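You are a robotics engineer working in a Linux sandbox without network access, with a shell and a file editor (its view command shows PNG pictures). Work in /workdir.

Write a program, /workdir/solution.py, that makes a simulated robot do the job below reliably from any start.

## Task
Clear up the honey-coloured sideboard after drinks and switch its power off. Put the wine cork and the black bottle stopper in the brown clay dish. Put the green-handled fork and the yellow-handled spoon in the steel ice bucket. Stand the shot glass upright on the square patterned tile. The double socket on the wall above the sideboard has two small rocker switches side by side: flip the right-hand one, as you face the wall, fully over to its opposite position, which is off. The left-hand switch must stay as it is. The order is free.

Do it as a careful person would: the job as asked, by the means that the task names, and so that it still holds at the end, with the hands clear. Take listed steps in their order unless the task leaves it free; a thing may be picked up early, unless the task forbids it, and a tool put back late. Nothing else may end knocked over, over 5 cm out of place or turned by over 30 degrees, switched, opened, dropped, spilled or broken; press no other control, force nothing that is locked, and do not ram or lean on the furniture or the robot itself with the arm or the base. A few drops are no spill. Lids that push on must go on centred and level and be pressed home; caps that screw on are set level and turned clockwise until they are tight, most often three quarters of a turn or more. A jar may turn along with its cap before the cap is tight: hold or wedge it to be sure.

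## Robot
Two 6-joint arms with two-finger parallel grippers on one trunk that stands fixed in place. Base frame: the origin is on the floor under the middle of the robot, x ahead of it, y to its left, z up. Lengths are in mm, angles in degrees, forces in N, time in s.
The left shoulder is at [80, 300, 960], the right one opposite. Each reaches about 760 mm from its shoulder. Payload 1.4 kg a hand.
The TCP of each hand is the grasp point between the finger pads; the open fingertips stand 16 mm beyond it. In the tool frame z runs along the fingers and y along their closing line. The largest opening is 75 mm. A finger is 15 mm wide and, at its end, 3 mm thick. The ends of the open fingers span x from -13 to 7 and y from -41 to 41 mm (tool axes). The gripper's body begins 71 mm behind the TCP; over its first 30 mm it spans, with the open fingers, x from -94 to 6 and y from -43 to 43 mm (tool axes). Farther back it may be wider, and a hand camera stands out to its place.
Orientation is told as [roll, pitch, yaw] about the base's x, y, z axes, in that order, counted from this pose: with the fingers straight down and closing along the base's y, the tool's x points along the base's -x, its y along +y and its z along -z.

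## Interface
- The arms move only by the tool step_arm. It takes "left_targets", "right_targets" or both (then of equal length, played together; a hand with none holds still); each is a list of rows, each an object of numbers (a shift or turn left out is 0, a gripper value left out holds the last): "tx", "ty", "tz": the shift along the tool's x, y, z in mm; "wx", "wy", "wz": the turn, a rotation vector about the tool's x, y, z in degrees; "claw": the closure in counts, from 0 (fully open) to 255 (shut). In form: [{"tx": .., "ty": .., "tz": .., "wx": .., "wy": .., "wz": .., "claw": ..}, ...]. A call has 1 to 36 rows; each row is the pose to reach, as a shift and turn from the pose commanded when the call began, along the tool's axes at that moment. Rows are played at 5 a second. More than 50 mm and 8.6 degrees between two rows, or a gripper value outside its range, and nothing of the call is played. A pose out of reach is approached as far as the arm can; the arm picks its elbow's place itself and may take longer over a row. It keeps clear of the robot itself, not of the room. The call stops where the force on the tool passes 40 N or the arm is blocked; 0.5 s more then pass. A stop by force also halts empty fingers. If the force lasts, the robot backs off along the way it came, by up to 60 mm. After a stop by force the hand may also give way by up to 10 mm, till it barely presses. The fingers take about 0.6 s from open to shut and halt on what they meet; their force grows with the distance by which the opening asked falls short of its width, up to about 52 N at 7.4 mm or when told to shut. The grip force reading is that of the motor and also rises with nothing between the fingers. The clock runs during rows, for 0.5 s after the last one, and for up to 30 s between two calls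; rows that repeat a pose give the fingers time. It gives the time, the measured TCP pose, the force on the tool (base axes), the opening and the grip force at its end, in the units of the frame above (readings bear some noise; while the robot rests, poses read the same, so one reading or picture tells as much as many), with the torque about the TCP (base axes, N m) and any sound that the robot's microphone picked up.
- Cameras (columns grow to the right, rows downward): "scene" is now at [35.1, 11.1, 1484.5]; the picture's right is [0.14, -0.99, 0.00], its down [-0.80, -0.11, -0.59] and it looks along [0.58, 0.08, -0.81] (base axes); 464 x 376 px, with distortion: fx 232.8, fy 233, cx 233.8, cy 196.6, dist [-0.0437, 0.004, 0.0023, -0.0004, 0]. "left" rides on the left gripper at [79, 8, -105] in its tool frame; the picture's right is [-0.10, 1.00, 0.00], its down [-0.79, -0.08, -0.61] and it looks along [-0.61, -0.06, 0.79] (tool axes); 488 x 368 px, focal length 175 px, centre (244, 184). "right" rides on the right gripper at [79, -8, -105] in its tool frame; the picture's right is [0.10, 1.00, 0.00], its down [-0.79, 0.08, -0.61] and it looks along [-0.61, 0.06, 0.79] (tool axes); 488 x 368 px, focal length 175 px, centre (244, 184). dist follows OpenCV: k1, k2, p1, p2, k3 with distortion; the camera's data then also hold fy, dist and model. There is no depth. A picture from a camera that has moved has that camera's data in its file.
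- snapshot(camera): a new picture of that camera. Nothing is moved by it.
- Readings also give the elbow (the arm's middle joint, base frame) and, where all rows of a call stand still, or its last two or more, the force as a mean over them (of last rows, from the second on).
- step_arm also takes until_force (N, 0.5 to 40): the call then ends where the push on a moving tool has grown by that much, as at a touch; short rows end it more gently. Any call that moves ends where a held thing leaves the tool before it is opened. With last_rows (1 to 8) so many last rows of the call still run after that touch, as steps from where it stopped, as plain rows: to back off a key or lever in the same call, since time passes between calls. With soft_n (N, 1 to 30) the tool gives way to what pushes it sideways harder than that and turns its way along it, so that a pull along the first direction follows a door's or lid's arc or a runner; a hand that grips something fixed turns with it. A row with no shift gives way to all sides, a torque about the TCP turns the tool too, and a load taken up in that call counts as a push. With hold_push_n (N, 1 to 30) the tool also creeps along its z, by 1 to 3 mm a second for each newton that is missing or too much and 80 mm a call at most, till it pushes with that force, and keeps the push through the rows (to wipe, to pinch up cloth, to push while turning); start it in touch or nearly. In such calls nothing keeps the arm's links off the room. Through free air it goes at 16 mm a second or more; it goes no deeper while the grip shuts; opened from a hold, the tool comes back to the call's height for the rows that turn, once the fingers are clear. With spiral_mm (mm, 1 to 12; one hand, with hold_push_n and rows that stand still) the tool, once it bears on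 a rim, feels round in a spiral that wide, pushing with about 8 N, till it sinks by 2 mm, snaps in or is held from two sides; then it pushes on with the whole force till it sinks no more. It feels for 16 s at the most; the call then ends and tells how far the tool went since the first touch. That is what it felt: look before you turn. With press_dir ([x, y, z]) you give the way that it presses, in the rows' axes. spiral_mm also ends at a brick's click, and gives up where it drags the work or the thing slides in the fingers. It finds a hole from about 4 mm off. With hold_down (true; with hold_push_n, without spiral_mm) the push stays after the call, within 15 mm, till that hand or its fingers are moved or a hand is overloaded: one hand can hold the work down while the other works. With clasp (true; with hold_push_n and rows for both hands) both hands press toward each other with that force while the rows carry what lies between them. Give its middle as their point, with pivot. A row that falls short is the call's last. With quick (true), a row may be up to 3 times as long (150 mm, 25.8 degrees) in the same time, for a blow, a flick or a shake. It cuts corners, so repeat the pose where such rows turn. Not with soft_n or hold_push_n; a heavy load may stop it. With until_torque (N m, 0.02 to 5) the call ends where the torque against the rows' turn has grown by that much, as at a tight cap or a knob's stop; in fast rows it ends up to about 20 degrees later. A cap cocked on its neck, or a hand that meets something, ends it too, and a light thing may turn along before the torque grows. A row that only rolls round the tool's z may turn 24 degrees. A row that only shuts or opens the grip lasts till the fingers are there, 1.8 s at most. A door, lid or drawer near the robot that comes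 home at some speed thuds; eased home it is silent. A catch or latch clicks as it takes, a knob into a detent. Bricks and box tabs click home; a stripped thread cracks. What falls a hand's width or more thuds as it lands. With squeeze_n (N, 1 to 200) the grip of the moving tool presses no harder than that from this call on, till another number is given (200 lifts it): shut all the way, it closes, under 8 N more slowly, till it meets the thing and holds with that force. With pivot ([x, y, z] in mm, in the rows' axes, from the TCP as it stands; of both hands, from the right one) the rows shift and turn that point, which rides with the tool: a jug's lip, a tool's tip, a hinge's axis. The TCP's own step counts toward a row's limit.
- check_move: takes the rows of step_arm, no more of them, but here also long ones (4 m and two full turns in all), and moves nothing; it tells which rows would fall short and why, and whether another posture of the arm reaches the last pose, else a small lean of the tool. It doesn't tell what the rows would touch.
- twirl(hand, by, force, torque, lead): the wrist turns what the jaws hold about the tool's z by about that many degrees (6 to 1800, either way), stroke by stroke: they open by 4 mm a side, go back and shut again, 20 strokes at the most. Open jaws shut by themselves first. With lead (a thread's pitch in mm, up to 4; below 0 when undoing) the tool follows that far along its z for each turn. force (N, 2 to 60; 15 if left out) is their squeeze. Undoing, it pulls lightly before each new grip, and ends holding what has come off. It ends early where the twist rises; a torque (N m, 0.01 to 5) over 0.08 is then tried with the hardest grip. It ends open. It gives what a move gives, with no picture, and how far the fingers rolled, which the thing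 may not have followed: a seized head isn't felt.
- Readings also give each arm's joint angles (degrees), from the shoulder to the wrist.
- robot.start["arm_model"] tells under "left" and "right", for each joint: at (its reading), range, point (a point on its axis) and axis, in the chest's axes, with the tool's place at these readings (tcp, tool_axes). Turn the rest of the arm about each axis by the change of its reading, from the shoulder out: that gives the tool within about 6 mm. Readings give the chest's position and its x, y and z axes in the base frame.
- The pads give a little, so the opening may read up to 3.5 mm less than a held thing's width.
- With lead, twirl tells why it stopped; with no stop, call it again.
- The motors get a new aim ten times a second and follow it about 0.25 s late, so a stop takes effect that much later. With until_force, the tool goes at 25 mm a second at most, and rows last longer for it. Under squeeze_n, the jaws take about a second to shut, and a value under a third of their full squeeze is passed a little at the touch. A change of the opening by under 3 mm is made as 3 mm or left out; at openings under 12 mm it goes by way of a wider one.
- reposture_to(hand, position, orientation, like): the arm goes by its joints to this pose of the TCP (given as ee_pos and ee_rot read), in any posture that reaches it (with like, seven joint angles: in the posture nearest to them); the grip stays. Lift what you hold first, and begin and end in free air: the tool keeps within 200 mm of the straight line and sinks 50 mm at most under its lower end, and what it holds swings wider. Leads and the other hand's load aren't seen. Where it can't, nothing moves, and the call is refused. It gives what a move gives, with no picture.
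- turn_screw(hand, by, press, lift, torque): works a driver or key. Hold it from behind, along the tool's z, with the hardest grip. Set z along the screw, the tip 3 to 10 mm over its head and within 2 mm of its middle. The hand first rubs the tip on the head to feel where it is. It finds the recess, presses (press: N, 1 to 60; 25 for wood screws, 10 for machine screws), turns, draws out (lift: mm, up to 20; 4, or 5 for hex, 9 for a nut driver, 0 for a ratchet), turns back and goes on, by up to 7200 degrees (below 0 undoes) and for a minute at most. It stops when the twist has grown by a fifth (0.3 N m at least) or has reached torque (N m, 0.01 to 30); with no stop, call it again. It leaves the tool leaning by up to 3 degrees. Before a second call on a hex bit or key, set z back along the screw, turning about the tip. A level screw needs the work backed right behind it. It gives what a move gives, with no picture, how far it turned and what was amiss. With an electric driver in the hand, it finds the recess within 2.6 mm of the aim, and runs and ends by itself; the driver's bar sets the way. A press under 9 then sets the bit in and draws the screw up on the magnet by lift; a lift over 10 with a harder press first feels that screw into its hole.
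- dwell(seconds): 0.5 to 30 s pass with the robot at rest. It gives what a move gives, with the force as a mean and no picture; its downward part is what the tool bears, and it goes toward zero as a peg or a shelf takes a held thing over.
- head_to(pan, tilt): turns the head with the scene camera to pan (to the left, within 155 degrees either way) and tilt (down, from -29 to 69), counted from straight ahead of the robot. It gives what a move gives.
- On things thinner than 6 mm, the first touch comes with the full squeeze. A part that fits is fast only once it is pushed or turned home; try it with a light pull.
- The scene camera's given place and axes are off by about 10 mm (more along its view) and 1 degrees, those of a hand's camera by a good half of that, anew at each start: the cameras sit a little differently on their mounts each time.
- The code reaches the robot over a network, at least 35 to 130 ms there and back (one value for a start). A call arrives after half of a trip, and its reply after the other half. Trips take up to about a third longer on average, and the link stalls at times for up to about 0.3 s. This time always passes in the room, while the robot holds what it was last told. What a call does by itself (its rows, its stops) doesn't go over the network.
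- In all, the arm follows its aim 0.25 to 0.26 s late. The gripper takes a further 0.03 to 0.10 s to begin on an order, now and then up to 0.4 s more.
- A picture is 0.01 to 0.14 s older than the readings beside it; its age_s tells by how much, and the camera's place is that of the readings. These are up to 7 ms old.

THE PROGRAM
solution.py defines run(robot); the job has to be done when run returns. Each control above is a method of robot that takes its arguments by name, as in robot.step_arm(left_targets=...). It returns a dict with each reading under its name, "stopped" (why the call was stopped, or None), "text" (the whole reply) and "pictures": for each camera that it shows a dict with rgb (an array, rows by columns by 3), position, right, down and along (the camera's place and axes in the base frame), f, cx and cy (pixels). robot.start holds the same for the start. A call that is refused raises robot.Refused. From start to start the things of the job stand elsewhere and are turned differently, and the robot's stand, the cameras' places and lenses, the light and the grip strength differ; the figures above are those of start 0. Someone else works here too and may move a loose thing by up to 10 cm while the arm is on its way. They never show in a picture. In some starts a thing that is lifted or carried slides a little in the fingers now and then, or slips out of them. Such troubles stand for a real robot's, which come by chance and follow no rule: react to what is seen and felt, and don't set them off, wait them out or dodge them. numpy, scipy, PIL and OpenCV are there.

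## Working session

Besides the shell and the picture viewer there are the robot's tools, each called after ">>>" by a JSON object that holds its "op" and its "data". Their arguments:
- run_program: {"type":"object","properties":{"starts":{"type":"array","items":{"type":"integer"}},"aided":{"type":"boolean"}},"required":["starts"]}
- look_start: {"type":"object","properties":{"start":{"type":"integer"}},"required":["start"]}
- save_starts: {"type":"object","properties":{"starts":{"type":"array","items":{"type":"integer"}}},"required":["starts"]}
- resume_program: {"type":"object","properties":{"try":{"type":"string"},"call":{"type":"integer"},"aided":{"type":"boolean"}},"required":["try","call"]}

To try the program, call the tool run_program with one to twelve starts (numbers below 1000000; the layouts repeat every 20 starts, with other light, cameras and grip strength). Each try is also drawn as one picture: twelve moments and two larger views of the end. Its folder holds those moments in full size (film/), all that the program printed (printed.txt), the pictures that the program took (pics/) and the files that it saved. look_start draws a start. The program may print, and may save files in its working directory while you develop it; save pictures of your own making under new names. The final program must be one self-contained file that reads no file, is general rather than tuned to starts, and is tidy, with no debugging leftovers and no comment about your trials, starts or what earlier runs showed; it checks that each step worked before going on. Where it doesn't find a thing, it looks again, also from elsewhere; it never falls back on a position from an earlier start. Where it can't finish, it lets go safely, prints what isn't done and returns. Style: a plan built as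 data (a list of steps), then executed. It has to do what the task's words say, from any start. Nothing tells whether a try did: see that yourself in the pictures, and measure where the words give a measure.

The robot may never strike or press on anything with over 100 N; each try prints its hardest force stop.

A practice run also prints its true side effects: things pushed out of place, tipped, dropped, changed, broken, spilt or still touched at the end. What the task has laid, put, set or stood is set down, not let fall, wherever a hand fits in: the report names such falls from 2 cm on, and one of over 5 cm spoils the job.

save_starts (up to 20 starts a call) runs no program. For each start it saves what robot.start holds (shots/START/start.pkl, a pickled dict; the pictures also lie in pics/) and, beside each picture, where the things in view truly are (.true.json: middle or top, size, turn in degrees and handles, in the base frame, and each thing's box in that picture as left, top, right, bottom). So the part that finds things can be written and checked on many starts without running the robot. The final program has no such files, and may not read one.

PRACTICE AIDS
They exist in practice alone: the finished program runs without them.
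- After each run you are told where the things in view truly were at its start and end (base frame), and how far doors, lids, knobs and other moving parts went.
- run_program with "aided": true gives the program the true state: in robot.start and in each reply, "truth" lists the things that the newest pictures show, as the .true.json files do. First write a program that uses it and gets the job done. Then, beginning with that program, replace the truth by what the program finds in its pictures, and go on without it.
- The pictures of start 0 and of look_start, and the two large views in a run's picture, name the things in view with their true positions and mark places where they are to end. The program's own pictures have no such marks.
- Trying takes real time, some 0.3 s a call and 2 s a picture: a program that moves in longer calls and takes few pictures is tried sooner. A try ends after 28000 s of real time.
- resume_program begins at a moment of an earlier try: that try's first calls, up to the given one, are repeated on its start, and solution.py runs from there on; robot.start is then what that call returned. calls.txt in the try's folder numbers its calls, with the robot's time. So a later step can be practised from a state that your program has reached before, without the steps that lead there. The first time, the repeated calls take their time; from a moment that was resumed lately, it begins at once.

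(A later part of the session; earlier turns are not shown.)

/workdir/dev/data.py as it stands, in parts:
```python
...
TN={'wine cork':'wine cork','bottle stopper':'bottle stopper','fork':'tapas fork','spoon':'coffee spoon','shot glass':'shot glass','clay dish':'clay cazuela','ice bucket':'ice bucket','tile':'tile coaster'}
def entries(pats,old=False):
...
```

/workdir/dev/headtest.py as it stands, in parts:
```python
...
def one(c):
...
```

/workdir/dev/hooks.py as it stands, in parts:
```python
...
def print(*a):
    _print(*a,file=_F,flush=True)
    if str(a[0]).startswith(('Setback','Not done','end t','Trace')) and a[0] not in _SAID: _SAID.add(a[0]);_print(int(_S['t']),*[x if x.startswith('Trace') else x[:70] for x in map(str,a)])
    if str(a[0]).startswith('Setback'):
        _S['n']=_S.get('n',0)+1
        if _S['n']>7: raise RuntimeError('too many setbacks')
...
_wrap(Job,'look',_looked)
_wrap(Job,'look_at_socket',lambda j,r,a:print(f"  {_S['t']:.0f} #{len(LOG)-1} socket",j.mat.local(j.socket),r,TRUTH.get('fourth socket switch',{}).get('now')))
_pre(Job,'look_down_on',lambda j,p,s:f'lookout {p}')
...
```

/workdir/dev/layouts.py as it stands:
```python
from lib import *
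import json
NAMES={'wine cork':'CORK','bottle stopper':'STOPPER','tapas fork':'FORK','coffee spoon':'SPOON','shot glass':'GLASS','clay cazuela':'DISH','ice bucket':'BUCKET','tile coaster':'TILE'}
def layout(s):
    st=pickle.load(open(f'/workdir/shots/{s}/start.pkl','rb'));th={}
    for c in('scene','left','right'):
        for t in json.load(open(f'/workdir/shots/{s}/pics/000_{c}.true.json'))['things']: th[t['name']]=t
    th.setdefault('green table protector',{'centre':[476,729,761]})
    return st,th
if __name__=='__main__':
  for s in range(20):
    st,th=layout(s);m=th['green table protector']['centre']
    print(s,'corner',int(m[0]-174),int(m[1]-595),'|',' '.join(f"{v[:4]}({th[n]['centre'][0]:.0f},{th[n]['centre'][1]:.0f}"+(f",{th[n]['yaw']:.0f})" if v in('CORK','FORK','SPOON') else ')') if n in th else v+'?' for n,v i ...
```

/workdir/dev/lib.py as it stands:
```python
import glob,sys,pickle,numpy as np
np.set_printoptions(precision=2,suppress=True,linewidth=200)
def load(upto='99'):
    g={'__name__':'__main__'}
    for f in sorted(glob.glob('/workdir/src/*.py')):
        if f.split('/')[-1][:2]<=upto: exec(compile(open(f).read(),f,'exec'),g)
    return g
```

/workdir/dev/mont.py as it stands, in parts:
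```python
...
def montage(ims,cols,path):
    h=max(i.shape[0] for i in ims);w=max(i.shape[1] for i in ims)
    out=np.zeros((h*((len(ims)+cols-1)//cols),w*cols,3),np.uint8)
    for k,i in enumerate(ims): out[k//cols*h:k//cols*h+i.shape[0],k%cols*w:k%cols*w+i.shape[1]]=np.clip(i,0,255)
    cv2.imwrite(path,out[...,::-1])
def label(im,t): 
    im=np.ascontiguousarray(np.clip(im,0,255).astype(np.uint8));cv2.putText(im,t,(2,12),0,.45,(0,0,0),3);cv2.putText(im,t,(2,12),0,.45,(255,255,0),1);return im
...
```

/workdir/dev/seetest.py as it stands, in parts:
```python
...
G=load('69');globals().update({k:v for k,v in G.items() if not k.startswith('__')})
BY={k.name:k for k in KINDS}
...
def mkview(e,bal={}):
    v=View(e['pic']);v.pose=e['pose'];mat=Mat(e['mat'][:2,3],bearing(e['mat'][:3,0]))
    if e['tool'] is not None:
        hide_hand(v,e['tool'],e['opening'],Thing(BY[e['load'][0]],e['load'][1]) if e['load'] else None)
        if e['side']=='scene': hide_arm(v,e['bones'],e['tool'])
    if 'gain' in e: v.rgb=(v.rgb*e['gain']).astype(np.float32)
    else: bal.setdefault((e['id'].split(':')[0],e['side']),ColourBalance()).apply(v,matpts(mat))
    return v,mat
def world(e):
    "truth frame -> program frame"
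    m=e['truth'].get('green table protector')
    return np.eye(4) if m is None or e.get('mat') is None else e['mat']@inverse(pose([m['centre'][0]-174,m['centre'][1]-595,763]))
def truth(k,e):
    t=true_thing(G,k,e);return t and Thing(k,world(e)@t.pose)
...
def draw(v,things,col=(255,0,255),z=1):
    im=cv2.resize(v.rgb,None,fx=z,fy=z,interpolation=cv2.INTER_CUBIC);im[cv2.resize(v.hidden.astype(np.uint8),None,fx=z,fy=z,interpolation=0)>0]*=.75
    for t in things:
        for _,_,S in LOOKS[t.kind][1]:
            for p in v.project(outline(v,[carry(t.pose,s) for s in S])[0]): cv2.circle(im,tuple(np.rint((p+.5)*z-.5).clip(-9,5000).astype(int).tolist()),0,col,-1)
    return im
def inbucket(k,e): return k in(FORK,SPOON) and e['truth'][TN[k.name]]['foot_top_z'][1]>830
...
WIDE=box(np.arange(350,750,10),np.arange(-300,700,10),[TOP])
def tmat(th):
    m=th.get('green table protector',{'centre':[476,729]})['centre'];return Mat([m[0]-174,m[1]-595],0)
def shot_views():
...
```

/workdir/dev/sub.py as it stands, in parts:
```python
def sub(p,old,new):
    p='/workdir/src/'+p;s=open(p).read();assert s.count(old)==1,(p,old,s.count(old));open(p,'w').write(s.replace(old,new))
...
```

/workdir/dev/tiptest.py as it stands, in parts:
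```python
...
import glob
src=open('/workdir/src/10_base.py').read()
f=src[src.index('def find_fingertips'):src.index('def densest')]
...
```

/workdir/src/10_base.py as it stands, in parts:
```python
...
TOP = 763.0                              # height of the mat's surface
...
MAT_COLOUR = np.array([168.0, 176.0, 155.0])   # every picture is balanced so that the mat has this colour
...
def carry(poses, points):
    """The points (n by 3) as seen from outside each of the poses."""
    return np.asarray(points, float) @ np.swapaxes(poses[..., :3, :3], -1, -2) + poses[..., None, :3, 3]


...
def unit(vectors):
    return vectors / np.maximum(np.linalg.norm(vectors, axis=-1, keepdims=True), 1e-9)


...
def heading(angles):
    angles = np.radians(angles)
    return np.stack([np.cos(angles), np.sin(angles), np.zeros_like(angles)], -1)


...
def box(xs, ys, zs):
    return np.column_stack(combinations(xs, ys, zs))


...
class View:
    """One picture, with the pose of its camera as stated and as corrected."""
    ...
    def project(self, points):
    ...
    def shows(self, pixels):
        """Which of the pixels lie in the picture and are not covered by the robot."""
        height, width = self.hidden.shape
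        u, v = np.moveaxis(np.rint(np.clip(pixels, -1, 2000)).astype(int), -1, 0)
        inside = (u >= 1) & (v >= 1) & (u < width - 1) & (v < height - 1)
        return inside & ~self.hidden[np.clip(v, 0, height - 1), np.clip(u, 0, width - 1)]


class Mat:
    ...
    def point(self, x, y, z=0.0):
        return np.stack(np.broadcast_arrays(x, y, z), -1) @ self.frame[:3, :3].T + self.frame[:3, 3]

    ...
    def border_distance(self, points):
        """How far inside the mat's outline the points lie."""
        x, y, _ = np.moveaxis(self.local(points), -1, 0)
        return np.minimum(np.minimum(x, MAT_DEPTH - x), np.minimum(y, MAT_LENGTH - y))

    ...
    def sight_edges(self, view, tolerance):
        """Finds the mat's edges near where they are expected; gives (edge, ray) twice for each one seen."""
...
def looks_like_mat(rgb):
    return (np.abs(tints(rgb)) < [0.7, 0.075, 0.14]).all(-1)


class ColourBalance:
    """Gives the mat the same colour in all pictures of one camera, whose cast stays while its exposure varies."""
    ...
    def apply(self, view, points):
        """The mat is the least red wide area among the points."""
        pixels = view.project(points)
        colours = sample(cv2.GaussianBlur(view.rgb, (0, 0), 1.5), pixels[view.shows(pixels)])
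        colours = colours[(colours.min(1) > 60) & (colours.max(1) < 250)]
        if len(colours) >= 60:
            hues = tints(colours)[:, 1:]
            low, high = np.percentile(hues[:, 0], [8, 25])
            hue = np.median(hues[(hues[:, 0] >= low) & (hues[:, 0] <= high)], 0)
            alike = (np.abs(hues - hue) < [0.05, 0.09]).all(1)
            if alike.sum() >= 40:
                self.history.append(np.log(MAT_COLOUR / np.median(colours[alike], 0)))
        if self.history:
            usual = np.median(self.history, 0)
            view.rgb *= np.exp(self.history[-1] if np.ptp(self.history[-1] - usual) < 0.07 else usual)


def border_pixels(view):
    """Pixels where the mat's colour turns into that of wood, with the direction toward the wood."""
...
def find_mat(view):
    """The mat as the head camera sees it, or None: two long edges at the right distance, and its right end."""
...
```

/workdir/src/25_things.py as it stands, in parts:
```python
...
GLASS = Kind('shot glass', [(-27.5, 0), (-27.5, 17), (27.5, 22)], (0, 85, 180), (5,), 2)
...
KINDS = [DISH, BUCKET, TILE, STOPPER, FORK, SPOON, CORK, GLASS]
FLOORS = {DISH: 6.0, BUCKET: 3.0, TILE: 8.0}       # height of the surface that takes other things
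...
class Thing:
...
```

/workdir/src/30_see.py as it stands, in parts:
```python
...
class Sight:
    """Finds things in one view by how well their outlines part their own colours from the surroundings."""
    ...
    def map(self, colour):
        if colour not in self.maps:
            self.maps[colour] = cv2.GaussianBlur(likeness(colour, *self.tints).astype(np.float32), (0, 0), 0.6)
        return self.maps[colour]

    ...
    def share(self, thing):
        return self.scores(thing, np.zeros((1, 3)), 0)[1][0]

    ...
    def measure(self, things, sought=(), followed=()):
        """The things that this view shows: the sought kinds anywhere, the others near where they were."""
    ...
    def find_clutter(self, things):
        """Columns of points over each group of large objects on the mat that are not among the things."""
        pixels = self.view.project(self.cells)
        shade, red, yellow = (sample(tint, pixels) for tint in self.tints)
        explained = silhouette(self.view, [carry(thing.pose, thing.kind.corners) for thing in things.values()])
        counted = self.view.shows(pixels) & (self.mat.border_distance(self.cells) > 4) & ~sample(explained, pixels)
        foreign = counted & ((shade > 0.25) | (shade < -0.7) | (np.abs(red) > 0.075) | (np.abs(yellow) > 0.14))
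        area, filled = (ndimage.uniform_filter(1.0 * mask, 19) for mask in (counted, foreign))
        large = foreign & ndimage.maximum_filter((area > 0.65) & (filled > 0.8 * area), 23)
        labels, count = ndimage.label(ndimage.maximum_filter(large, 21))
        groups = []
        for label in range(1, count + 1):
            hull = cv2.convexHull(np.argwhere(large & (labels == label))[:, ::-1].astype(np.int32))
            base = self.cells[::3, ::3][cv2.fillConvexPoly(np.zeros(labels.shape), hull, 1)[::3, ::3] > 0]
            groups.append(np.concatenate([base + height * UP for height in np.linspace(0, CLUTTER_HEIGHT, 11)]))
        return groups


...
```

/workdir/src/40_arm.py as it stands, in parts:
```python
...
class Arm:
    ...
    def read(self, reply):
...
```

```bash
cd /workdir/dev; export OMP_NUM_THREADS=1 OPENBLAS_NUM_THREADS=1; cat > t44.py <<'E'
from seetest import *
ims=[]
for a in sys.argv[2:]:
    s,c=a.split(':');st=pickle.load(open(f'/workdir/shots/{s}/start.pkl','rb'));im=st['pictures'][c]['rgb'].astype(np.float32)
    ims.append(label(cv2.resize(im[:280,:464],None,fx=.72,fy=.72,interpolation=cv2.INTER_AREA),a))
montage(ims,int(sys.argv[1]),'/workdir/view/m.png')
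E
python3 t44.py 3 397:scene 337:scene 371:scene 355:left 31:right 357:right; cat > t45.py <<'E'
from seetest import *
from layouts import layout
for s in sorted(map(int,os.listdir('/workdir/shots'))):
    st,th=layout(s);T=tmat(th);o=[]
    for c in('scene','left','right'):
        v=View(st['pictures'][c]);raw=v.rgb.copy()
        if c=='scene':
            B=ColourBalance();B.apply(v,WIDE);m=find_mat(v)
            g=np.exp(B.history[-1]) if B.history else None
            if m is None or g is None or g.min()<.8 or g.max()>1.5: print(s,'mat',None if m is None else (m.frame[:2,3]-T.frame[:2,3]).round(),None if g is None else (MAT_COLOUR/g).round())
E
python3 t45.py
```

```text
0 mat None [115. 112. 110.]
3 mat [-15.  13.] [135. 127. 102.]
7 mat None [146. 137. 105.]
10 mat None [96. 97. 98.]
27 mat None [85. 85. 86.]
39 mat None [94. 93. 89.]
307 mat None [92. 90. 91.]
310 mat None [107. 106. 105.]
311 mat [21.  2.] [127. 127. 102.]
314 mat None [102. 103. 101.]
324 mat None [89. 88. 85.]
327 mat None [159. 162. 142.]
337 mat None [111. 103. 100.]
347 mat None [170. 168. 142.]
351 mat [21.  0.] [189. 213. 198.]
353 mat [32. -7.] [116. 115.  94.]
357 mat None [101. 100.  94.]
358 mat None [ 89.  93. 102.]
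367 mat None [92. 91. 93.]
375 mat [12. -5.] [132. 125. 100.]
380 mat None [103. 101. 103.]
386 mat [-1. -4.] [127. 116.  94.]
387 mat None [122. 124. 105.]
395 mat [ -6. -23.] [132. 129. 101.]
```

View /workdir/view/m.png

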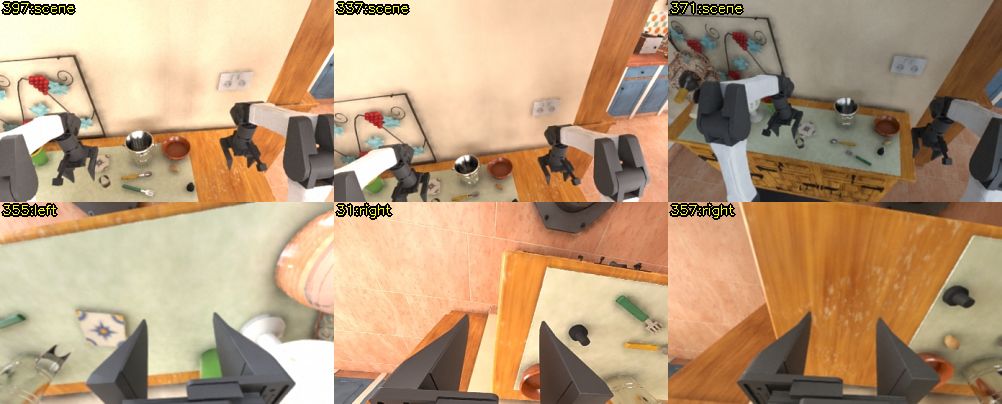

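```bash
cd /workdir/dev; export OMP_NUM_THREADS=1 OPENBLAS_NUM_THREADS=1; cat sub.py; cat ../src/35_socket.py; python3 - <<'E'
from sub import *
sub('10_base',"""        colours = colours[(colours.min(1) > 60) & (colours.max(1) < 250)]
""","""        colours = colours[(colours.min(1) > 0.42 * view.rgb.mean()) & (colours.max(1) < 250)]
""")
E
cat > t40.py <<'E'
from seetest import *
E=list(entries(['019_start193']))
ims=[]
for i in range(4,12):
    e=E[i];del e['gain'];v,mat=mkview(e)
    raw=e['pic']['rgb']
    px,_=border_pixels(v)
    print(i,e['side'],(v.rgb.mean((0,1))/raw.mean((0,1))).round(2),len(px),looks_like_mat(cv2.GaussianBlur(v.rgb,(0,0),.8)).mean().round(2),len(mat.sight_edges(v,9)))
    if i in (4,7):
        b=v.rgb.copy()
        for p in px.astype(int): b[p[1],p[0]]=(255,0,255)
        ims+= [b[:260]]
montage(ims,2,'/workdir/view/m.png')
E
python3 t40.py
```

```text
def sub(p,old,new):
    p='/workdir/src/'+p;s=open(p).read();assert s.count(old)==1,(p,old,s.count(old));open(p,'w').write(s.replace(old,new))
def between(p,a,b,new):
    p='/workdir/src/'+p;s=open(p).read();i=s.index(a);j=s.index(b,i);open(p,'w').write(s[:i]+new+s[j:])


# ---------------------------------------------------------------- finding the socket

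# Parts of the socket in the mat's axes, counted from the point midway between the pivots of its rockers.
PLATE_MIDDLE, PLATE_SIZE = np.array([8, 0, -28]), np.array([144, 93])
PIN_HOLES = np.array([(4.5, y, -37.3) for y in (-42.4, -23.4, 23.4, 42.4)])
RIGHT_ROCKER = np.array([-4.0, -15, 0])


def find_socket(view, mat):
    """Roughly where the socket is, or None: the patch of its size on the wall that is bluer than all round it."""
    step = 3.0
    blueness = -tints(view.rgb)[..., 1:].sum(-1).astype(np.float32)
    plate = cv2.GaussianBlur(np.pad(np.ones(np.rint(PLATE_SIZE[::-1] / step).astype(int), np.float32), 7), (0, 0), 1.5)
    fits = []
    for wall in MAT_DEPTH + np.arange(20, 200, 10):
        cells = mat.point(wall, *np.meshgrid(np.arange(-500, MAT_LENGTH, step), np.arange(120, 520, step)))
        pixels = view.project(cells)
        flat = cv2.GaussianBlur(sample(blueness, pixels) - 2 * ~view.shows(pixels), (0, 0), 1).astype(np.float32)
        _, score, _, (u, v) = cv2.minMaxLoc(cv2.matchTemplate(flat, plate, cv2.TM_CCOEFF_NORMED))
        fits.append((score, cells[v:v + plate.shape[0], u:u + plate.shape[1]].mean((0, 1))))
    score, middle = max(fits, key=lambda fit: fit[0])
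    return middle - mat.frame[:3, :3] @ PLATE_MIDDLE if score > 0.8 else None


def find_pin_holes(view, mat, near):
    """Exactly where the socket is, or None, from its four pin holes in a close view."""
    shade = tints(view.rgb)[..., 0].astype(np.float32)
    dark = cv2.GaussianBlur(shade, (0, 0), 4) - cv2.GaussianBlur(shade, (0, 0), 1)
    holes = PIN_HOLES @ mat.frame[:3, :3].T
    trials = near + box(np.arange(-60, 61, 3), *[np.arange(-45, 46, 1.5)] * 2)
    scores = sample(dark * ~view.hidden, view.project(trials[:, None] + holes)).min(1)
    if scores.max() < 0.1:
        return None
    guess = trials[scores.argmax()]
    pixels = view.project(guess + holes)
    for _ in range(3):
        windows = pixels[:, None] + box(*[np.arange(-3, 3.1, 0.5)] * 2, [0])[:, :2]
        weights = np.maximum(sample(dark, windows), 0)[..., None] ** 2
        pixels = (windows * weights).sum(1) / weights.sum(1)
    fit = least_squares(lambda socket: (view.project(socket + holes) - pixels).ravel(), guess)
    return fit.x if np.abs(fit.fun).max() < 1.5 else None


def raised_half(view, mat, socket):
    """1 if the upper half of the right-hand rocker stands out, else -1; told from below by its shaded underside."""
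    depths = np.arange(-8, 7, 0.1)
    points = box(depths, RIGHT_ROCKER[1] + np.arange(-4, 5), [-11]) @ mat.frame[:3, :3].T + socket
    profile = np.log(sample(view.rgb[..., 2], view.project(points)).reshape(len(depths), -1).mean(1) + 4)
    return 1 if depths[ndimage.gaussian_filter1d(profile, 6, order=1).argmin()] > 0.9 else -1
4 left [1. 1. 1.] 12 0.01 0
5 left [1. 1. 1.] 23 0.0 0
6 left [1. 1. 1.] 16 0.02 0
7 left [1. 1. 1.] 31 0.01 0
8 left [1. 1. 1.] 7 0.0 0
9 left [1. 1. 1.] 23 0.01 0
10 left [1. 1. 1.] 0 0.0 0
11 left [1. 1. 1.] 0 0.0 0Traceback (most recent call last):
  File "<stdin>", line 2, in <module>
  File "/workdir/dev/sub.py", line 2, in sub
    p='/workdir/src/'+p;s=open(p).read();assert s.count(old)==1,(p,old,s.count(old));open(p,'w').write(s.replace(old,new))
                          ~~~~^^^
FileNotFoundError: [Errno 2] No such file or directory: '/workdir/src/10_base'
```

View /workdir/view/m.png

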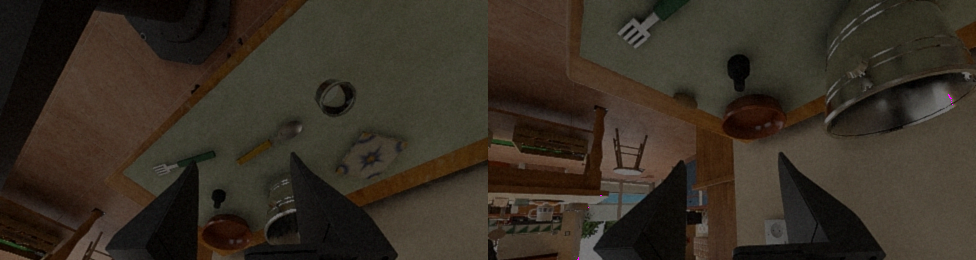

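```bash
cd /workdir/dev; export OMP_NUM_THREADS=1 OPENBLAS_NUM_THREADS=1; python3 - <<'E'
from sub import *
sub('10_base.py',"""        colours = colours[(colours.min(1) > 60) & (colours.max(1) < 250)]
""","""        colours = colours[(colours.min(1) > 0.45 * view.rgb.mean()) & (colours.max(1) < 250)]
""")
E
python3 t40.py
```

```text
4 left [2.77 2.98 3.38] 823 0.29 6
5 left [2.73 2.92 3.22] 690 0.17 4
6 left [2.6  2.77 3.08] 526 0.15 4
7 left [2.82 3.01 3.36] 465 0.19 6
8 left [2.61 2.8  3.17] 595 0.25 4
9 left [2.55 2.73 3.07] 905 0.25 4
10 left [2.56 2.74 3.1 ] 785 0.22 6
11 left [3.06 3.27 3.68] 712 0.21 6
```

View /workdir/view/m.png

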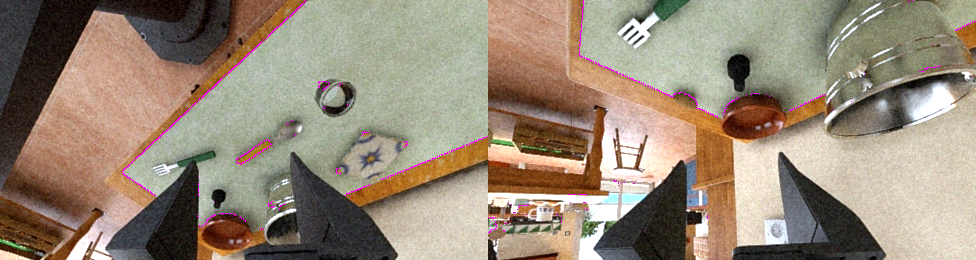

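```bash
cd /workdir/dev; export OMP_NUM_THREADS=1 OPENBLAS_NUM_THREADS=1; cat > t46.py <<'E'
from seetest import *
import inspect
src=open('/workdir/src/35_socket.py').read().replace("if score > 0.8 else None",", score")
exec(src,G)
o=[]
for v,T,e in shot_views():
    t=e['truth'].get('fourth socket switch')
    if not t: continue
    c=np.array(t['centre'])+[0,15,0] if len(t['centre'])==3 else None
    vis=v.shows(v.project(c+box([0],np.arange(-90,91,15),np.arange(-95,40,15)))).mean()
    p,sc=G['find_socket'](v,T);d=p-c
    o.append((sc,e['id'],vis,d.round()))
good=[x for x in o if x[2]>.97];print(len(o),len(good));print(np.percentile([x[0] for x in good],[0,5,50]),np.abs([x[3] for x in good]).max(0))
for x in sorted(good,key=lambda x:x[0])[:6]: print(x)
E
timeout 550 python3 t46.py
```

```text
93 84
[0.93 0.96 0.98] [33. 36. 18.]
(0.9331958889961243, 'shot24', np.float64(1.0), array([ 3., -6.,  0.]))
(0.9360969066619873, 'shot372', np.float64(0.9829059829059829), array([ 33., -12., -18.]))
(0.9516183137893677, 'shot321', np.float64(1.0), array([ 3., -6., -3.]))
(0.9589521288871765, 'shot301', np.float64(1.0), array([ 3., -4.,  0.]))
(0.9605594277381897, 'shot33', np.float64(1.0), array([3., 0., 0.]))
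(0.9618143439292908, 'shot350', np.float64(1.0), array([ 23.,  -6., -12.]))
```

```bash
cd /workdir/dev; export OMP_NUM_THREADS=1 OPENBLAS_NUM_THREADS=1; time timeout 570 python3 headtest.py none
```

```text
140
clay dish       128 true [0.53 0.57 0.59 0.68] false [0.   0.02 0.73] d [ 1.8   4.99 11.18] a [0. 0.] shot27:FALSE shot347:FALSE shot367:FALSE
ice bucket      133 true [0.45 0.48 0.49 0.53] false [0.05 0.14 0.18] d [2.55 4.65 6.5 ] a [0. 0.] 
tile            105 true [0.66 0.67 0.68 0.74] false [0.15 0.31 0.39] d [2.5  4.03 6.32] a [0.7 3. ] shot301:FALSE shot341:FALSE
bottle stopper  130 true [0.   0.7  0.72 0.8 ] false [0.19 0.57 0.91] d [1.5  2.55 3.16] a [0. 0.] shot7:FALSE shot27:FALSE shot307:FALSE shot327:FALSE shot347:FALSE shot367:FALSE shot387:FALSE
fork            133 true [0.58 0.66 0.68 0.74] false [0.   0.   0.35] d [1.53 3.52 4.  ] a [0.7 1.3] shot27:FLIP shot367:FLIP
spoon           133 true [0.41 0.6  0.64 0.72] false [0.16 0.27 0.57] d [2.   4.53 8.61] a [0.7 1.4] 
wine cork       123 true [0.   0.27 0.65 0.75] false [0.28 0.61 0.88] d [2.24 3.58 5.41] a [ 3.3  13.43] shot7:FALSE shot27:FALSE shot306:TILT shot307:FALSE shot313:TILT shot327:FALSE shot346:TILT shot347:FALSE shot355:FALSE shot367:FALSE shot372:TILT shot387:FALSE shot395:FALSE
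shot glass      109 true [0.42 0.49 0.51 0.6 ] false [0.17 0.24 0.45] d [2.5  4.61 5.1 ] a [0. 0.] shot11:TILT shot31:TILT shot387:FALSE
real	7m15.508s
user	11m27.459s
sys	0m2.022s
```

View /workdir/view/m.png

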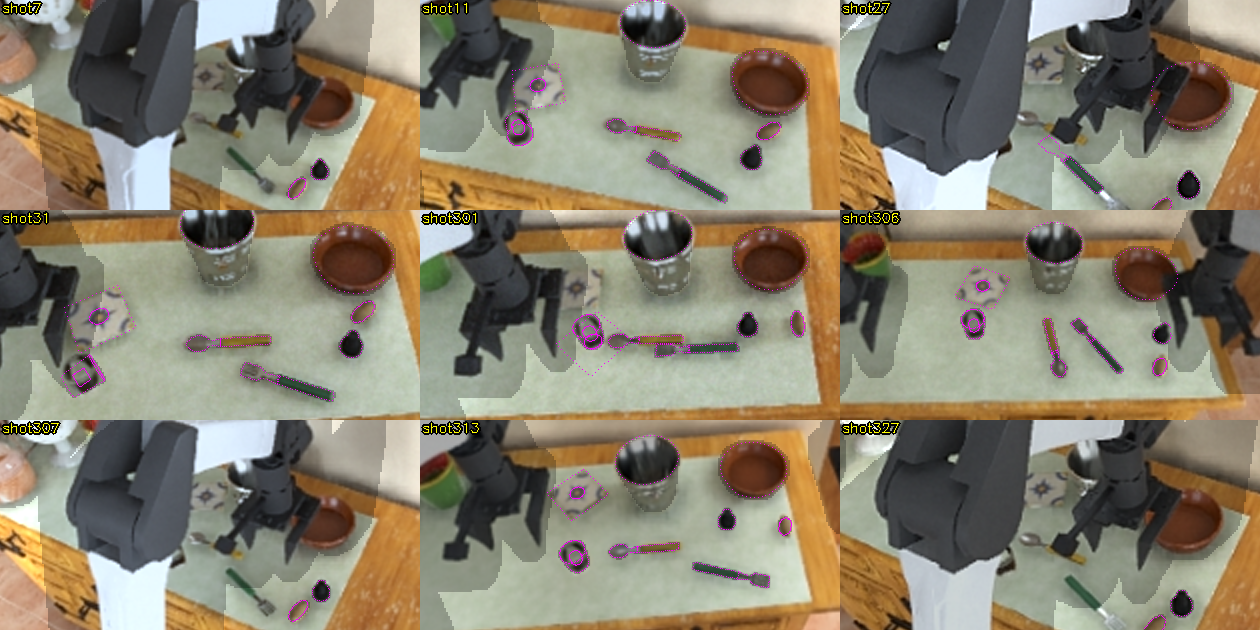

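```bash
cd /workdir/dev; export OMP_NUM_THREADS=1 OPENBLAS_NUM_THREADS=1; cat > t47.py <<'E'
import sys;sys.argv=['x','none','cork']
from headtest import *
ims=[]
for v,T,e in shot_views():
    if e['id'] in('shot355','shot395','shot15','shot375'):
        R,im=one((v,T,e));print(R);ims.append(im)
montage(ims,2,'/workdir/view/m.png')
E
python3 t47.py
```

```text
[('wine cork', 'shot15', 'FALSE', nan, np.float64(0.4385395670478994), np.float64(0.0), 0)]
[('wine cork', 'shot355', 'FALSE', nan, np.float64(0.5390428304672241), np.float64(0.0), 0)]
[('wine cork', 'shot375', 'none', nan, np.float64(0.3137743433768099), np.float64(0.0), 0)]
[('wine cork', 'shot395', 'FALSE', nan, np.float64(0.5002435578240289), np.float64(0.0), 0)]
```

View /workdir/view/m.png

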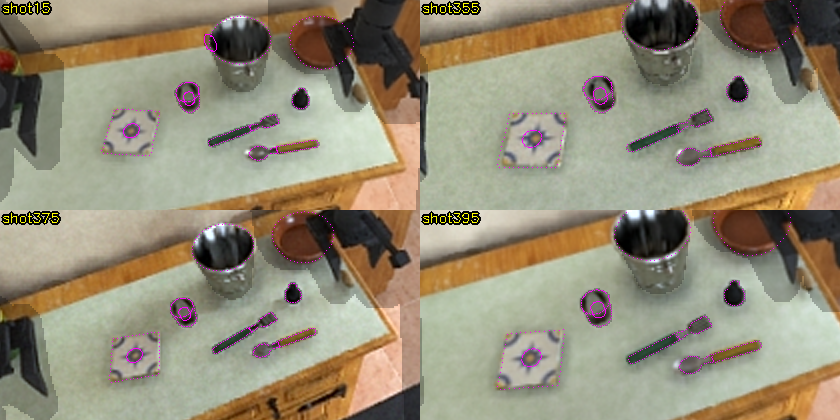

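```bash
cd /workdir; ls runs/019_start195 runs/019_start195/film | head -30; for s in 180 184 187 191 193 195; do echo == $s; grep -h "DROP" runs/019_start$s/debug.txt | tr -s ' ' | tr '\n' ';'; echo; done; grep -h "slipped" runs/0*/printed.txt | sort | uniq -c; ls runs | wc -l
```

```text
runs/019_start195:
calls.txt
debug.txt
film
film.png
log.pkl
moves.pkl
pics
printed.txt
solution.py

runs/019_start195/film:
00_0s.png
01_58s.png
02_114s.png
03_216s.png
04_312s.png
05_476s.png
06_564s.png
07_742s.png
08_865s.png
09_1102s.png
10_1153s.png
11_1186s.png
== 180
 DROP fork [485.2 94.5 888. ]; DROP spoon [478.4 161.6 926.9]; DROP bottle stopper [607.7 -74.8 857.7]; DROP wine cork [652.6 -88.7 862.9]; DROP shot glass [580.6 257.9 842.6];
== 184
 DROP fork [387.7 -46.5 851.5]; DROP spoon [409.3 99.4 910.1]; DROP bottle stopper [ 359.9 -145.8 828.7]; DROP wine cork [ 451.3 -128.8 842.6]; DROP shot glass [548.1 160.2 853. ];
== 187
 DROP fork [438.6 380.6 883. ]; DROP spoon [437.9 467.3 828.7]; DROP bottle stopper [566.2 246.8 866.6]; DROP wine cork [438.7 238.5 827.4]; DROP shot glass [448.2 546.5 835. ];
== 191
 DROP fork [ 532. 137.5 1000.3]; DROP spoon [574.7 113.7 965.5]; DROP bottle stopper [ 524.4 -122.7 851.5]; DROP wine cork [ 565.8 -134.9 845.9]; DROP shot glass [537.8 282.8 857.7];
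== 193
 DROP fork [408.8 -48.9 887.2]; DROP spoon [371.1 95. 800.3]; DROP bottle stopper [455.8 -60. 825.6]; DROP wine cork [ 492.5 -158.2 845.9]; DROP shot glass [391.7 205.8 818.1];
== 195
 DROP fork [471.3 -97.4 904.9]; DROP spoon [ 458.8 -115.6 928.7]; DROP bottle stopper [ 501.7 -200.8 843.5]; DROP wine cork [ 540.4 -308.6 843.8]; DROP shot glass [517.5 48.6 827. ];
82
```

```bash
cd /workdir/dev; export OMP_NUM_THREADS=1 OPENBLAS_NUM_THREADS=1; cat crop.py; cat > t48.py <<'E'
from seetest import *
for r in('019_start184','019_start191','007_start2'):
    o=[]
    for e in entries([r]):
        t=e['truth'].get('shot glass')
        if t and t['tilt']>45 and e['mat'] is not None:
            v,mat=mkview(e);tr=truth(GLASS,e);S=Sight(v,mat);w=v.eye-tr.position
            sh=S.share(tr)
            if sh>.5: o.append(f"{e['id'].split(':')[1]}{e['side'][0]}({np.linalg.norm(w):.0f},{unit(w)[2]:.1f})")
    print(r,t['centre'],t['tilt'],t['yaw'],' '.join(o))
E
python3 t48.py
```

```text
# crop.py cols name run:idx,.. : crops round the true place of a thing
from seetest import *
ims=[];k=BY[[n for n in BY if sys.argv[2] in n][0]]
for a in sys.argv[3:]:
    r,ii=a.split(':');E=list(entries([r.replace('s','_start')]))
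    for i in map(int,ii.split(',')):
        e=E[i];v,mat=mkview(e);t=truth(k,e);c=v.project(t.position);d=np.linalg.norm(t.position-v.eye);h=int(60*v.focal[0]/d)
        M=np.array([[120/h,0,120-c[0]*120/h],[0,120/h,120-c[1]*120/h]])
        ims.append(label(cv2.warpAffine(v.rgb,M,(240,240),flags=cv2.INTER_CUBIC),e['id'][-7:]))
montage(ims,int(sys.argv[1]),'/workdir/view/m.png')
019_start184 [507.0, 194.0, 783.0] 86 -114.0 62s(858,0.8) 63l(194,0.9) 66l(192,0.8) 70l(172,0.9) 72s(858,0.8) 73l(197,0.9) 76l(192,0.8) 80l(171,0.9) 82s(858,0.8) 88s(858,0.8) 89l(197,0.9) 90s(858,0.8) 91l(197,0.9) 92s(858,0.8) 93l(198,0.9) 94s(858,0.8) 95l(197,0.9) 96s(858,0.8) 97s(858,0.8) 99s(858,0.8)
019_start191 [607.0, 273.0, 786.0] 96 97.0 61s(964,0.8) 63s(964,0.8) 64s(964,0.8) 70s(964,0.8) 71s(964,0.8) 72s(964,0.8) 73s(964,0.8) 74s(964,0.8) 75s(964,0.8) 76s(964,0.8)
007_start2 [539.0, 195.0, 791.0] 86 -109.0 49l(180,0.9) 50s(893,0.8) 51l(177,1.0) 53r(366,0.4) 54r(220,0.7) 58l(206,0.8) 59l(216,0.7) 60s(893,0.8) 61l(175,0.9) 64r(223,0.7) 68l(208,0.8) 69l(218,0.7) 70s(893,0.8) 76s(893,0.8) 77l(173,0.9) 80r(222,0.7) 84l(204,0.8) 85l(218,0.7) 86s(893,0.8) 87l(172,0.9) 90r(218,0.7) 94l(205,0.8) 95s(893,0.8) 96s(893,0.8) 97s(893,0.8) 98s(893,0.8) 99s(893,0.8)
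```

```bash
cd /workdir/dev; export OMP_NUM_THREADS=1 OPENBLAS_NUM_THREADS=1; python3 crop.py 5 glass 019s184:62,63,66,70 019s191:61 007s2:49,50,54,58,59
```

```text
(no output)
```

View /workdir/view/m.png

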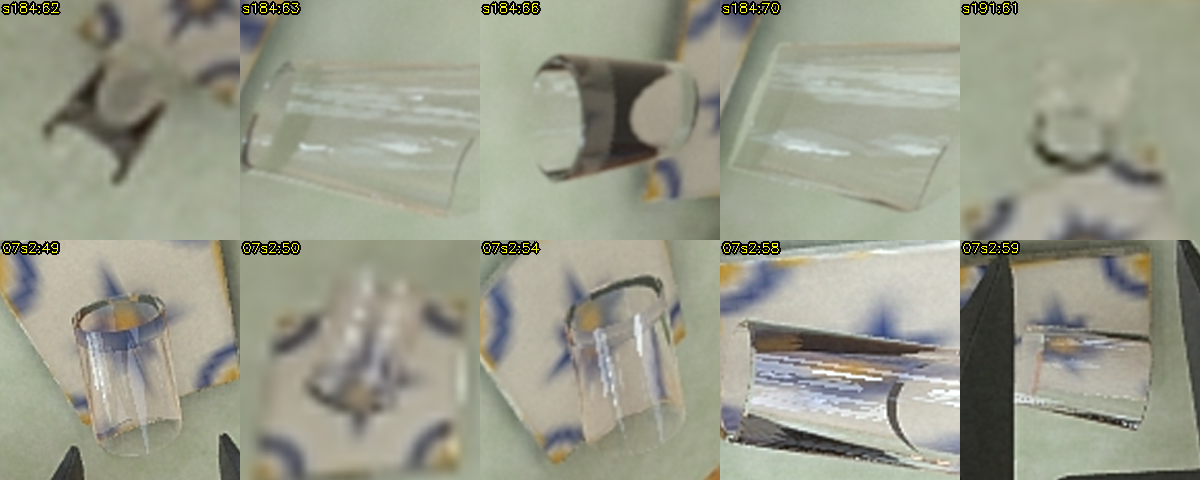

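```bash
cd /workdir/dev; export OMP_NUM_THREADS=1 OPENBLAS_NUM_THREADS=1; cat > t49.py <<'E'
from seetest import *
for r in('019_start184','019_start191'):
    last={}
    for e in entries([r]):
        for n,t in e['truth'].items():
            if n in TN.values() or 'switch' in n: continue
            c=np.array(t['centre'])
            if n not in last: 
                if r.endswith('4') or 'lantern' in n: print(r,n,c,t['size'],t.get('foot_top_z'))
            elif np.abs(c-last[n]).max()>1: print('  MOVED',e['id'],e['t'],n,c)
            last[n]=c
E
python3 t49.py; sed -n '/DROP shot glass/,$p' ../runs/019_start184/debug.txt | cut -c1-140 | head -60
```

```text
019_start184 green table protector [476. 363. 761.] [348.0, 1190.0, 3.0] [760.0, 763.0]
  DROP shot glass [548.1 160.2 853. ]
  614 grip 52 -> 52.1 0.1 at [543.9 162.2 856.1] tilt 36.0
  617 grip 0 -> 0.0 34.2 at [545.6 161.7 858. ] tilt 37.0
Setback: dropped
  618 grip 30 -> 30.0 0.1 at [545.8 162.8 858. ] tilt 37.0
621 survey
  626 #62 scene dish 1,2 | cket 2,1 | tile 2,2 | pper 1,-1 | cork 1,-1 MISSING shot glass in: fork spoon
626 lookout [565.4 154.8 771. ]
  634 #63 left tile 1,1 MISSING shot glass in: fork spoon
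634 lookout [ 398.6 -182.   763. ]
  645 #64 left  MISSING shot glass in: fork spoon
645 lookout [397.1   8.  763. ]
  648 #65 left dish 1,1 | pper 6,-7 | cork 1,-2 MISSING shot glass in: fork spoon
648 lookout [395.6 197.9 763. ]
  652 #66 left tile 1,2 MISSING shot glass in: fork spoon
652 lookout [394.1 387.9 763. ]
  655 #67 left  MISSING shot glass in: fork spoon
655 lookout [ 548.6 -180.9  763. ]
  666 #68 right pper 1,1 MISSING shot glass in: fork spoon
666 lookout [547.1   9.1 763. ]
  671 #69 right dish 0,3 | cket 1,-0 | pper 1,0 | cork -1,-2 MISSING shot glass in: fork spoon
671 lookout [545.6 199.1 763. ]
  684 #70 left tile 1,-0 MISSING shot glass in: fork spoon
684 lookout [544.1 389.1 763. ]
  692 #71 left  MISSING shot glass in: fork spoon
Setback: the shot glass is not in sight
  694 grip 48 -> 48.1 0.1 at [565.  362.3 833.1] tilt 30.0
696 survey
  703 #72 scene dish 1,2 | cket 2,1 | tile 1,2 | pper 1,-1 | cork 1,-1 MISSING shot glass in: fork spoon
703 lookout [565.9 153.8 771. ]
  712 #73 left tile 1,0 MISSING shot glass in: fork spoon
712 lookout [ 398.6 -182.   763. ]
  723 #74 left  MISSING shot glass in: fork spoon
723 lookout [397.1   8.  763. ]
  726 #75 left dish 1,2 | pper 6,-7 | cork 1,-2 MISSING shot glass in: fork spoon
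726 lookout [395.6 197.9 763. ]
  730 #76 left tile 0,3 MISSING shot glass in: fork spoon
730 lookout [394.1 387.9 763. ]
  733 #77 left  MISSING shot glass in: fork spoon
733 lookout [ 548.6 -180.9  763. ]
  744 #78 right pper 1,1 MISSING shot glass in: fork spoon
744 lookout [547.1   9.1 763. ]
  749 #79 right dish 1,4 | cket 2,-1 | pper 1,-0 | cork -0,-2 MISSING shot glass in: fork spoon
749 lookout [545.6 199.1 763. ]
  762 #80 left tile 0,-1 MISSING shot glass in: fork spoon
762 lookout [544.1 389.1 763. ]
  770 #81 left  MISSING shot glass in: fork spoon
Setback: the shot glass is not in sight
  772 grip 66 -> 65.9 0.1 at [565.5 362.8 833.2] tilt 30.0
774 survey
  781 #82 scene dish 1,2 | cket 2,1 | tile 1,2 | pper 1,-1 | cork 2,-1 MISSING shot glass in: fork spoon
781 switch
  791 #83 socket [428.  -16.  303.1] 1 7.0
   press [ 635.9 -270.4 1067.7] [-4.5 -0.4 -0.4] False
  793 #84 socket [428.1 -18.7 302.7] 1 7.0
   press [ 660.8 -274.3 1067.5] [-4.8  0.6  0. ] False
  794 #85 socket [428.1 -18.7 302.6] 1 7.0
  796 #86 socket [428.2 -18.8 302.5] 1 7.0
796 switch
   press [ 682.4 -274.7 1074.9] [-4.2  0.   1.1] FalseTraceback (most recent call last):
  File "/workdir/dev/t49.py", line 9, in <module>
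    if r.endswith('4') or 'lantern' in n: print(r,n,c,t['size'],t.get('foot_top_z'))
                                                      ~^^^^^^^^
KeyError: 'size'
```

```bash
cd /workdir/dev; export OMP_NUM_THREADS=1 OPENBLAS_NUM_THREADS=1; sed -i "s/t\['size'\]/t.get('size')/" t49.py; python3 t49.py; sed -n '/^ *8[0-9][0-9] survey/,$p' ../runs/019_start184/debug.txt | cut -c1-140 | tail -42;  sed -n '/DROP shot glass/,$p' ../runs/019_start191/debug.txt | cut -c1-140 | grep -v press | head -40
```

```text
019_start184 green table protector [476. 363. 761.] [348.0, 1190.0, 3.0] [760.0, 763.0]
019_start184 bar drawer [458. 330. 623.] None None
019_start184 red painted cup [595. 488. 813.] [104.0, 99.0, 101.0] [763.0, 864.0]
019_start184 ceramic globe lantern [525. 593. 868.] [149.0, 149.0, 209.0] [763.0, 972.0]
019_start184 citronella candle [378. 633. 816.] [114.0, 111.0, 106.0] [763.0, 869.0]
019_start184 picnic drawer [458. -80. 623.] None None
019_start184 copper wine rack [505. 780. 945.] [171.0, 143.0, 365.0] [763.0, 1128.0]
019_start184 picnic cupboard bolt [293.  60. 376.] None None
019_start184 garnacha wine bottle [482. 773. 859.] [74.0, 74.0, 300.0] [822.0, 896.0]
  MOVED 019s184:98 896.3 red painted cup [599. 489. 813.]
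  MOVED 019s184:98 896.3 ceramic globe lantern [574. 639. 868.]
019_start191 ceramic globe lantern [575. 584. 868.] [149.0, 149.0, 209.0] [763.0, 972.0]
  MOVED 019s191:62 660.5 ceramic globe lantern [620. 624. 868.]
806 survey
  813 #88 scene dish 1,2 | cket 2,1 | tile 1,3 | pper 1,-1 | cork 2,-1 MISSING shot glass in: fork spoon
813 lookout [565.4 153.3 771. ]
  821 #89 left tile 1,-1 MISSING shot glass in: fork spoon
Setback: the shot glass is not in sight
825 survey
  830 #90 scene dish 1,2 | cket 2,1 | tile 1,2 | pper 1,-1 | cork 1,-1 MISSING shot glass in: fork spoon
830 lookout [565.9 152.8 771. ]
  839 #91 left tile 1,-0 MISSING shot glass in: fork spoon
Setback: the shot glass is not in sight
843 survey
  848 #92 scene dish 1,2 | cket 2,1 | tile 1,2 | pper 1,-1 | cork 2,-1 MISSING shot glass in: fork spoon
848 lookout [566.4 153.8 771. ]
  856 #93 left tile 1,-0 MISSING shot glass in: fork spoon
Setback: the shot glass is not in sight
860 survey
  866 #94 scene dish 1,2 | cket 2,1 | tile 1,2 | pper 1,-1 | cork 1,-1 MISSING shot glass in: fork spoon
866 lookout [566.4 153.8 771. ]
  874 #95 left tile 1,1 MISSING shot glass in: fork spoon
Setback: the shot glass is not in sight
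878 survey
  883 #96 scene dish 1,2 | cket 3,1 | tile 2,2 | pper 1,-1 | cork 1,-1 | lass -29,403  in: fork spoon
Setback: no way to take the shot glass
883 survey
  883 #97 scene dish 1,2 | cket 2,1 | tile 1,2 | pper 1,-1 | cork 1,-1 MISSING shot glass in: fork spoon
883 take shot glass left [458.9 587.1 790.5]
  896 #98 left  MISSING shot glass in: fork spoon
Setback: the shot glass is not where it was
900 survey
  908 #99 scene dish 1,2 | cket 2,1 | tile 1,2 | pper 1,-1 | cork 1,-1 MISSING shot glass in: fork spoon
Not done: put the shot glass on the tile
end t 908.0 cpu 156
  DROP shot glass [537.8 282.8 857.7]
  639 grip 51 -> 51.4 0.0 at [530.  282.6 861. ] tilt 9.0
  642 grip 0 -> 0.0 25.6 at [530.1 282.8 860.9] tilt 9.0
Setback: dropped
  643 grip 30 -> 30.0 0.1 at [530.1 282.8 860.9] tilt 9.0
646 survey
  650 #61 scene dish 3,-3 | cket 0,-2 | tile 3,-4 | pper -2,-5 | cork 3,-2 | lass -76,312  in: fork spoon
650 take shot glass left [547.9 603.1 790.5]
  660 #62 left  MISSING shot glass in: fork spoon
Setback: the shot glass is not where it was
664 survey
  672 #63 scene dish 3,-3 | cket -0,-2 | tile 3,-3 | pper -2,-5 | cork 3,-2 | lass -11,392  in: fork spoon
Setback: no way to take the shot glass
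672 survey
  672 #64 scene dish 3,-3 | cket 0,-2 | tile 3,-4 | pper -2,-5 | cork 3,-2 | lass -11,392  in: fork spoon
672 switch
  683 #65 socket [427.2  42.4 303.3] 1 7.0
  685 #66 socket [427.2  41.9 302.4] 1 7.0
  687 #67 socket [427.4  42.  302.9] 1 7.0
  688 #68 socket [427.4  42.  302.6] 1 7.0
688 switch
  SOUND heard click
  700 #69 socket [427.4  42.3 304.1] -1 -7.0
700 survey
  707 #70 scene dish 3,-3 | cket -0,-2 | tile 3,-3 | pper -2,-5 | cork 3,-3 | lass -11,392  in: fork spoon
Setback: no way to take the shot glass
707 survey
  707 #71 scene dish 3,-3 | cket -0,-2 | tile 3,-3 | pper -2,-5 | cork 3,-2 | lass -11,392  in: fork spoon
Setback: no way to take the shot glass
707 survey
  707 #72 scene dish 3,-3 | cket -0,-2 | tile 3,-3 | pper -3,-4 | cork 3,-2 | lass -11,392  in: fork spoon
Setback: no way to take the shot glass
707 survey
  707 #73 scene dish 3,-3 | cket 0,-2 | tile 3,-3 | pper -2,-5 | cork 3,-2 | lass -11,392  in: fork spoon
Setback: no way to take the shot glass
707 survey
  707 #74 scene dish 3,-3 | cket -0,-2 | tile 3,-3 | pper -2,-5 | cork 3,-2 | lass -11,392  in: fork spoon
Setback: no way to take the shot glass
707 survey
  707 #75 scene dish 3,-2 | cket 0,-2 | tile 3,-3 | pper -2,-5 | cork 3,-2 | lass -11,392  in: fork spoon
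```

```bash
cd /workdir/dev; export OMP_NUM_THREADS=1 OPENBLAS_NUM_THREADS=1; cat > t50.py <<'E'
from seetest import *
ims=[]
for a in sys.argv[1:]:
    r,i=a.split(':');e=list(entries([r.replace('s','_start')]))[int(i)]
    v,mat=mkview(e);v.hidden[:]=False;S=Sight(copy.deepcopy(v),mat);th={BY[k]:Thing(BY[k],p) for k,p in e['things'].items()}
    cl=S.find_clutter(th|S.measure(th,FLOORS))
    z=3;im=draw(v,[Thing(BY[k],p) for k,p in e.get('seen',{}).items()],z=z)
    for c in cl:
        for p in v.project(c[c[:,2]<TOP+1]): cv2.circle(im,tuple(np.rint((p+.5)*z).astype(int).tolist()),1,(0,0,255),-1)
    c=v.project(mat.point(170,750)).astype(int)
    ims.append(label(im[max(c[1]-65,0)*z:(c[1]+45)*z,max(c[0]-70,0)*z:(c[0]+90)*z],a))
montage(ims,2,'/workdir/view/m.png')
E
python3 t50.py 019s184:97 019s191:61
```

```text
(no output)
```

View /workdir/view/m.png

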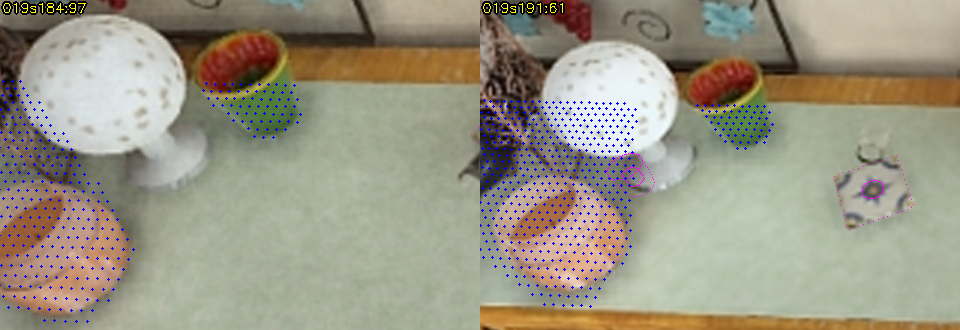

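```bash
cd /workdir/dev; export OMP_NUM_THREADS=1 OPENBLAS_NUM_THREADS=1; cat > t51.py <<'E'
from seetest import *
from multiprocessing import Pool
def one(f):
    E=[e for e in entries([f]) if e['side']=='scene' and e['tool'] is None and e['mat'] is not None and 'seen' in e and 'gain' in e]
    o=[]
    for e in E[:1]+E[3:4]+E[-1:]:
        v,mat=mkview(e);S=Sight(copy.deepcopy(v),mat);th={k:t for k in KINDS for t in [truth(k,e)] if t and not inbucket(k,e)}
        cl=S.find_clutter(th)
        if not cl: o.append((e['id'],[999]*3,999));continue
        P=np.concatenate([c[c[:,2]<TOP+1] for c in cl]);T=cKDTree(P[:,:2]);W=world(e);u=[]
        for n in('red painted cup','ceramic globe lantern','citronella candle'):
            t=e['truth'].get(n)
            if not t: u.append(0);continue
            ring=carry(W,np.array(t['centre'])+heading(np.arange(0,360,20.))*t['size'][1]/2);ring=ring[mat.border_distance(ring)>10]
            u.append(T.query(ring[:,:2])[0].max())
        near=min(T.query(carry(t.pose,k.corners)[:,:2])[0].min() for k,t in th.items())
        o.append((e['id'],u,near))
    return o
if __name__=='__main__':
    runs=[f.split('/')[-2] for f in sorted(glob.glob('/workdir/runs/01[0-9]*/log.pkl'))]
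    with Pool(2) as p: o=sum(p.map(one,runs),[])
    U=np.array([x[1] for x in o]);print(len(o),'uncovered cup/lantern/candle',np.percentile(U,[50,90,100],axis=0).round().tolist())
    print('nearest thing',[(x[0],round(x[2])) for x in sorted(o,key=lambda x:x[2])[:8]])
    print('worst',[(x[0],np.round(x[1]).tolist()) for x in sorted(o,key=lambda x:-max(x[1]))[:4]])
E
python3 t51.py; python3 - <<'E'
from sub import *
sub('30_see.py',"""        foreign = counted & ((shade > 0.25) | (shade < -0.7) | (np.abs(red) > 0.075) | (np.abs(yellow) > 0.14))
""","""        white = shade / 3 + red - yellow > 0.12
        foreign = counted & (white | (shade < -0.7) | (np.abs(red) > 0.075) | (np.abs(yellow) > 0.14))
""")
E
python3 t51.py
```

```text
153 uncovered cup/lantern/candle [[15.0, 5.0, 8.0], [25.0, 78.0, 10.0], [27.0, 85.0, 12.0]]
nearest thing [('010s3:60', 1), ('017s142:29', 120), ('017s142:45', 120), ('017s142:3', 121), ('018s162:27', 125), ('018s162:57', 125), ('018s142:27', 125), ('018s162:3', 125)]
worst [('017s156:3', [17.0, 85.0, 10.0]), ('017s156:27', [17.0, 85.0, 10.0]), ('017s156:55', [17.0, 85.0, 10.0]), ('019s195:3', [25.0, 83.0, 10.0])]
153 uncovered cup/lantern/candle [[14.0, 5.0, 8.0], [19.0, 5.0, 10.0], [25.0, 7.0, 12.0]]
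nearest thing [('010s3:60', 1), ('017s142:29', 120), ('017s142:45', 120), ('018s142:3', 121), ('018s142:58', 121), ('017s142:3', 121), ('018s162:27', 125), ('018s162:57', 125)]
worst [('011s10:3', [25.0, 0.0, 0.0]), ('011s10:27', [25.0, 0.0, 0.0]), ('011s10:59', [25.0, 5.0, 0.0]), ('017s155:3', [25.0, 5.0, 10.0])]
```

```bash
cd /workdir/dev; export OMP_NUM_THREADS=1 OPENBLAS_NUM_THREADS=1; sed -i 's/mat.point(170,750)/mat.point(170,int(os.environ.get("Y",750)))/' t50.py; Y=300 python3 t50.py 010s3:60; grep -n "#60" ../runs/010_start3/debug.txt
```

```text
107:  630 #60 scene dish -1,-1 | cket 2,-0 | tile 3,-2 | pper 0,-3 | cork 2,-2 | lass 1,0  in: fork spoon
```

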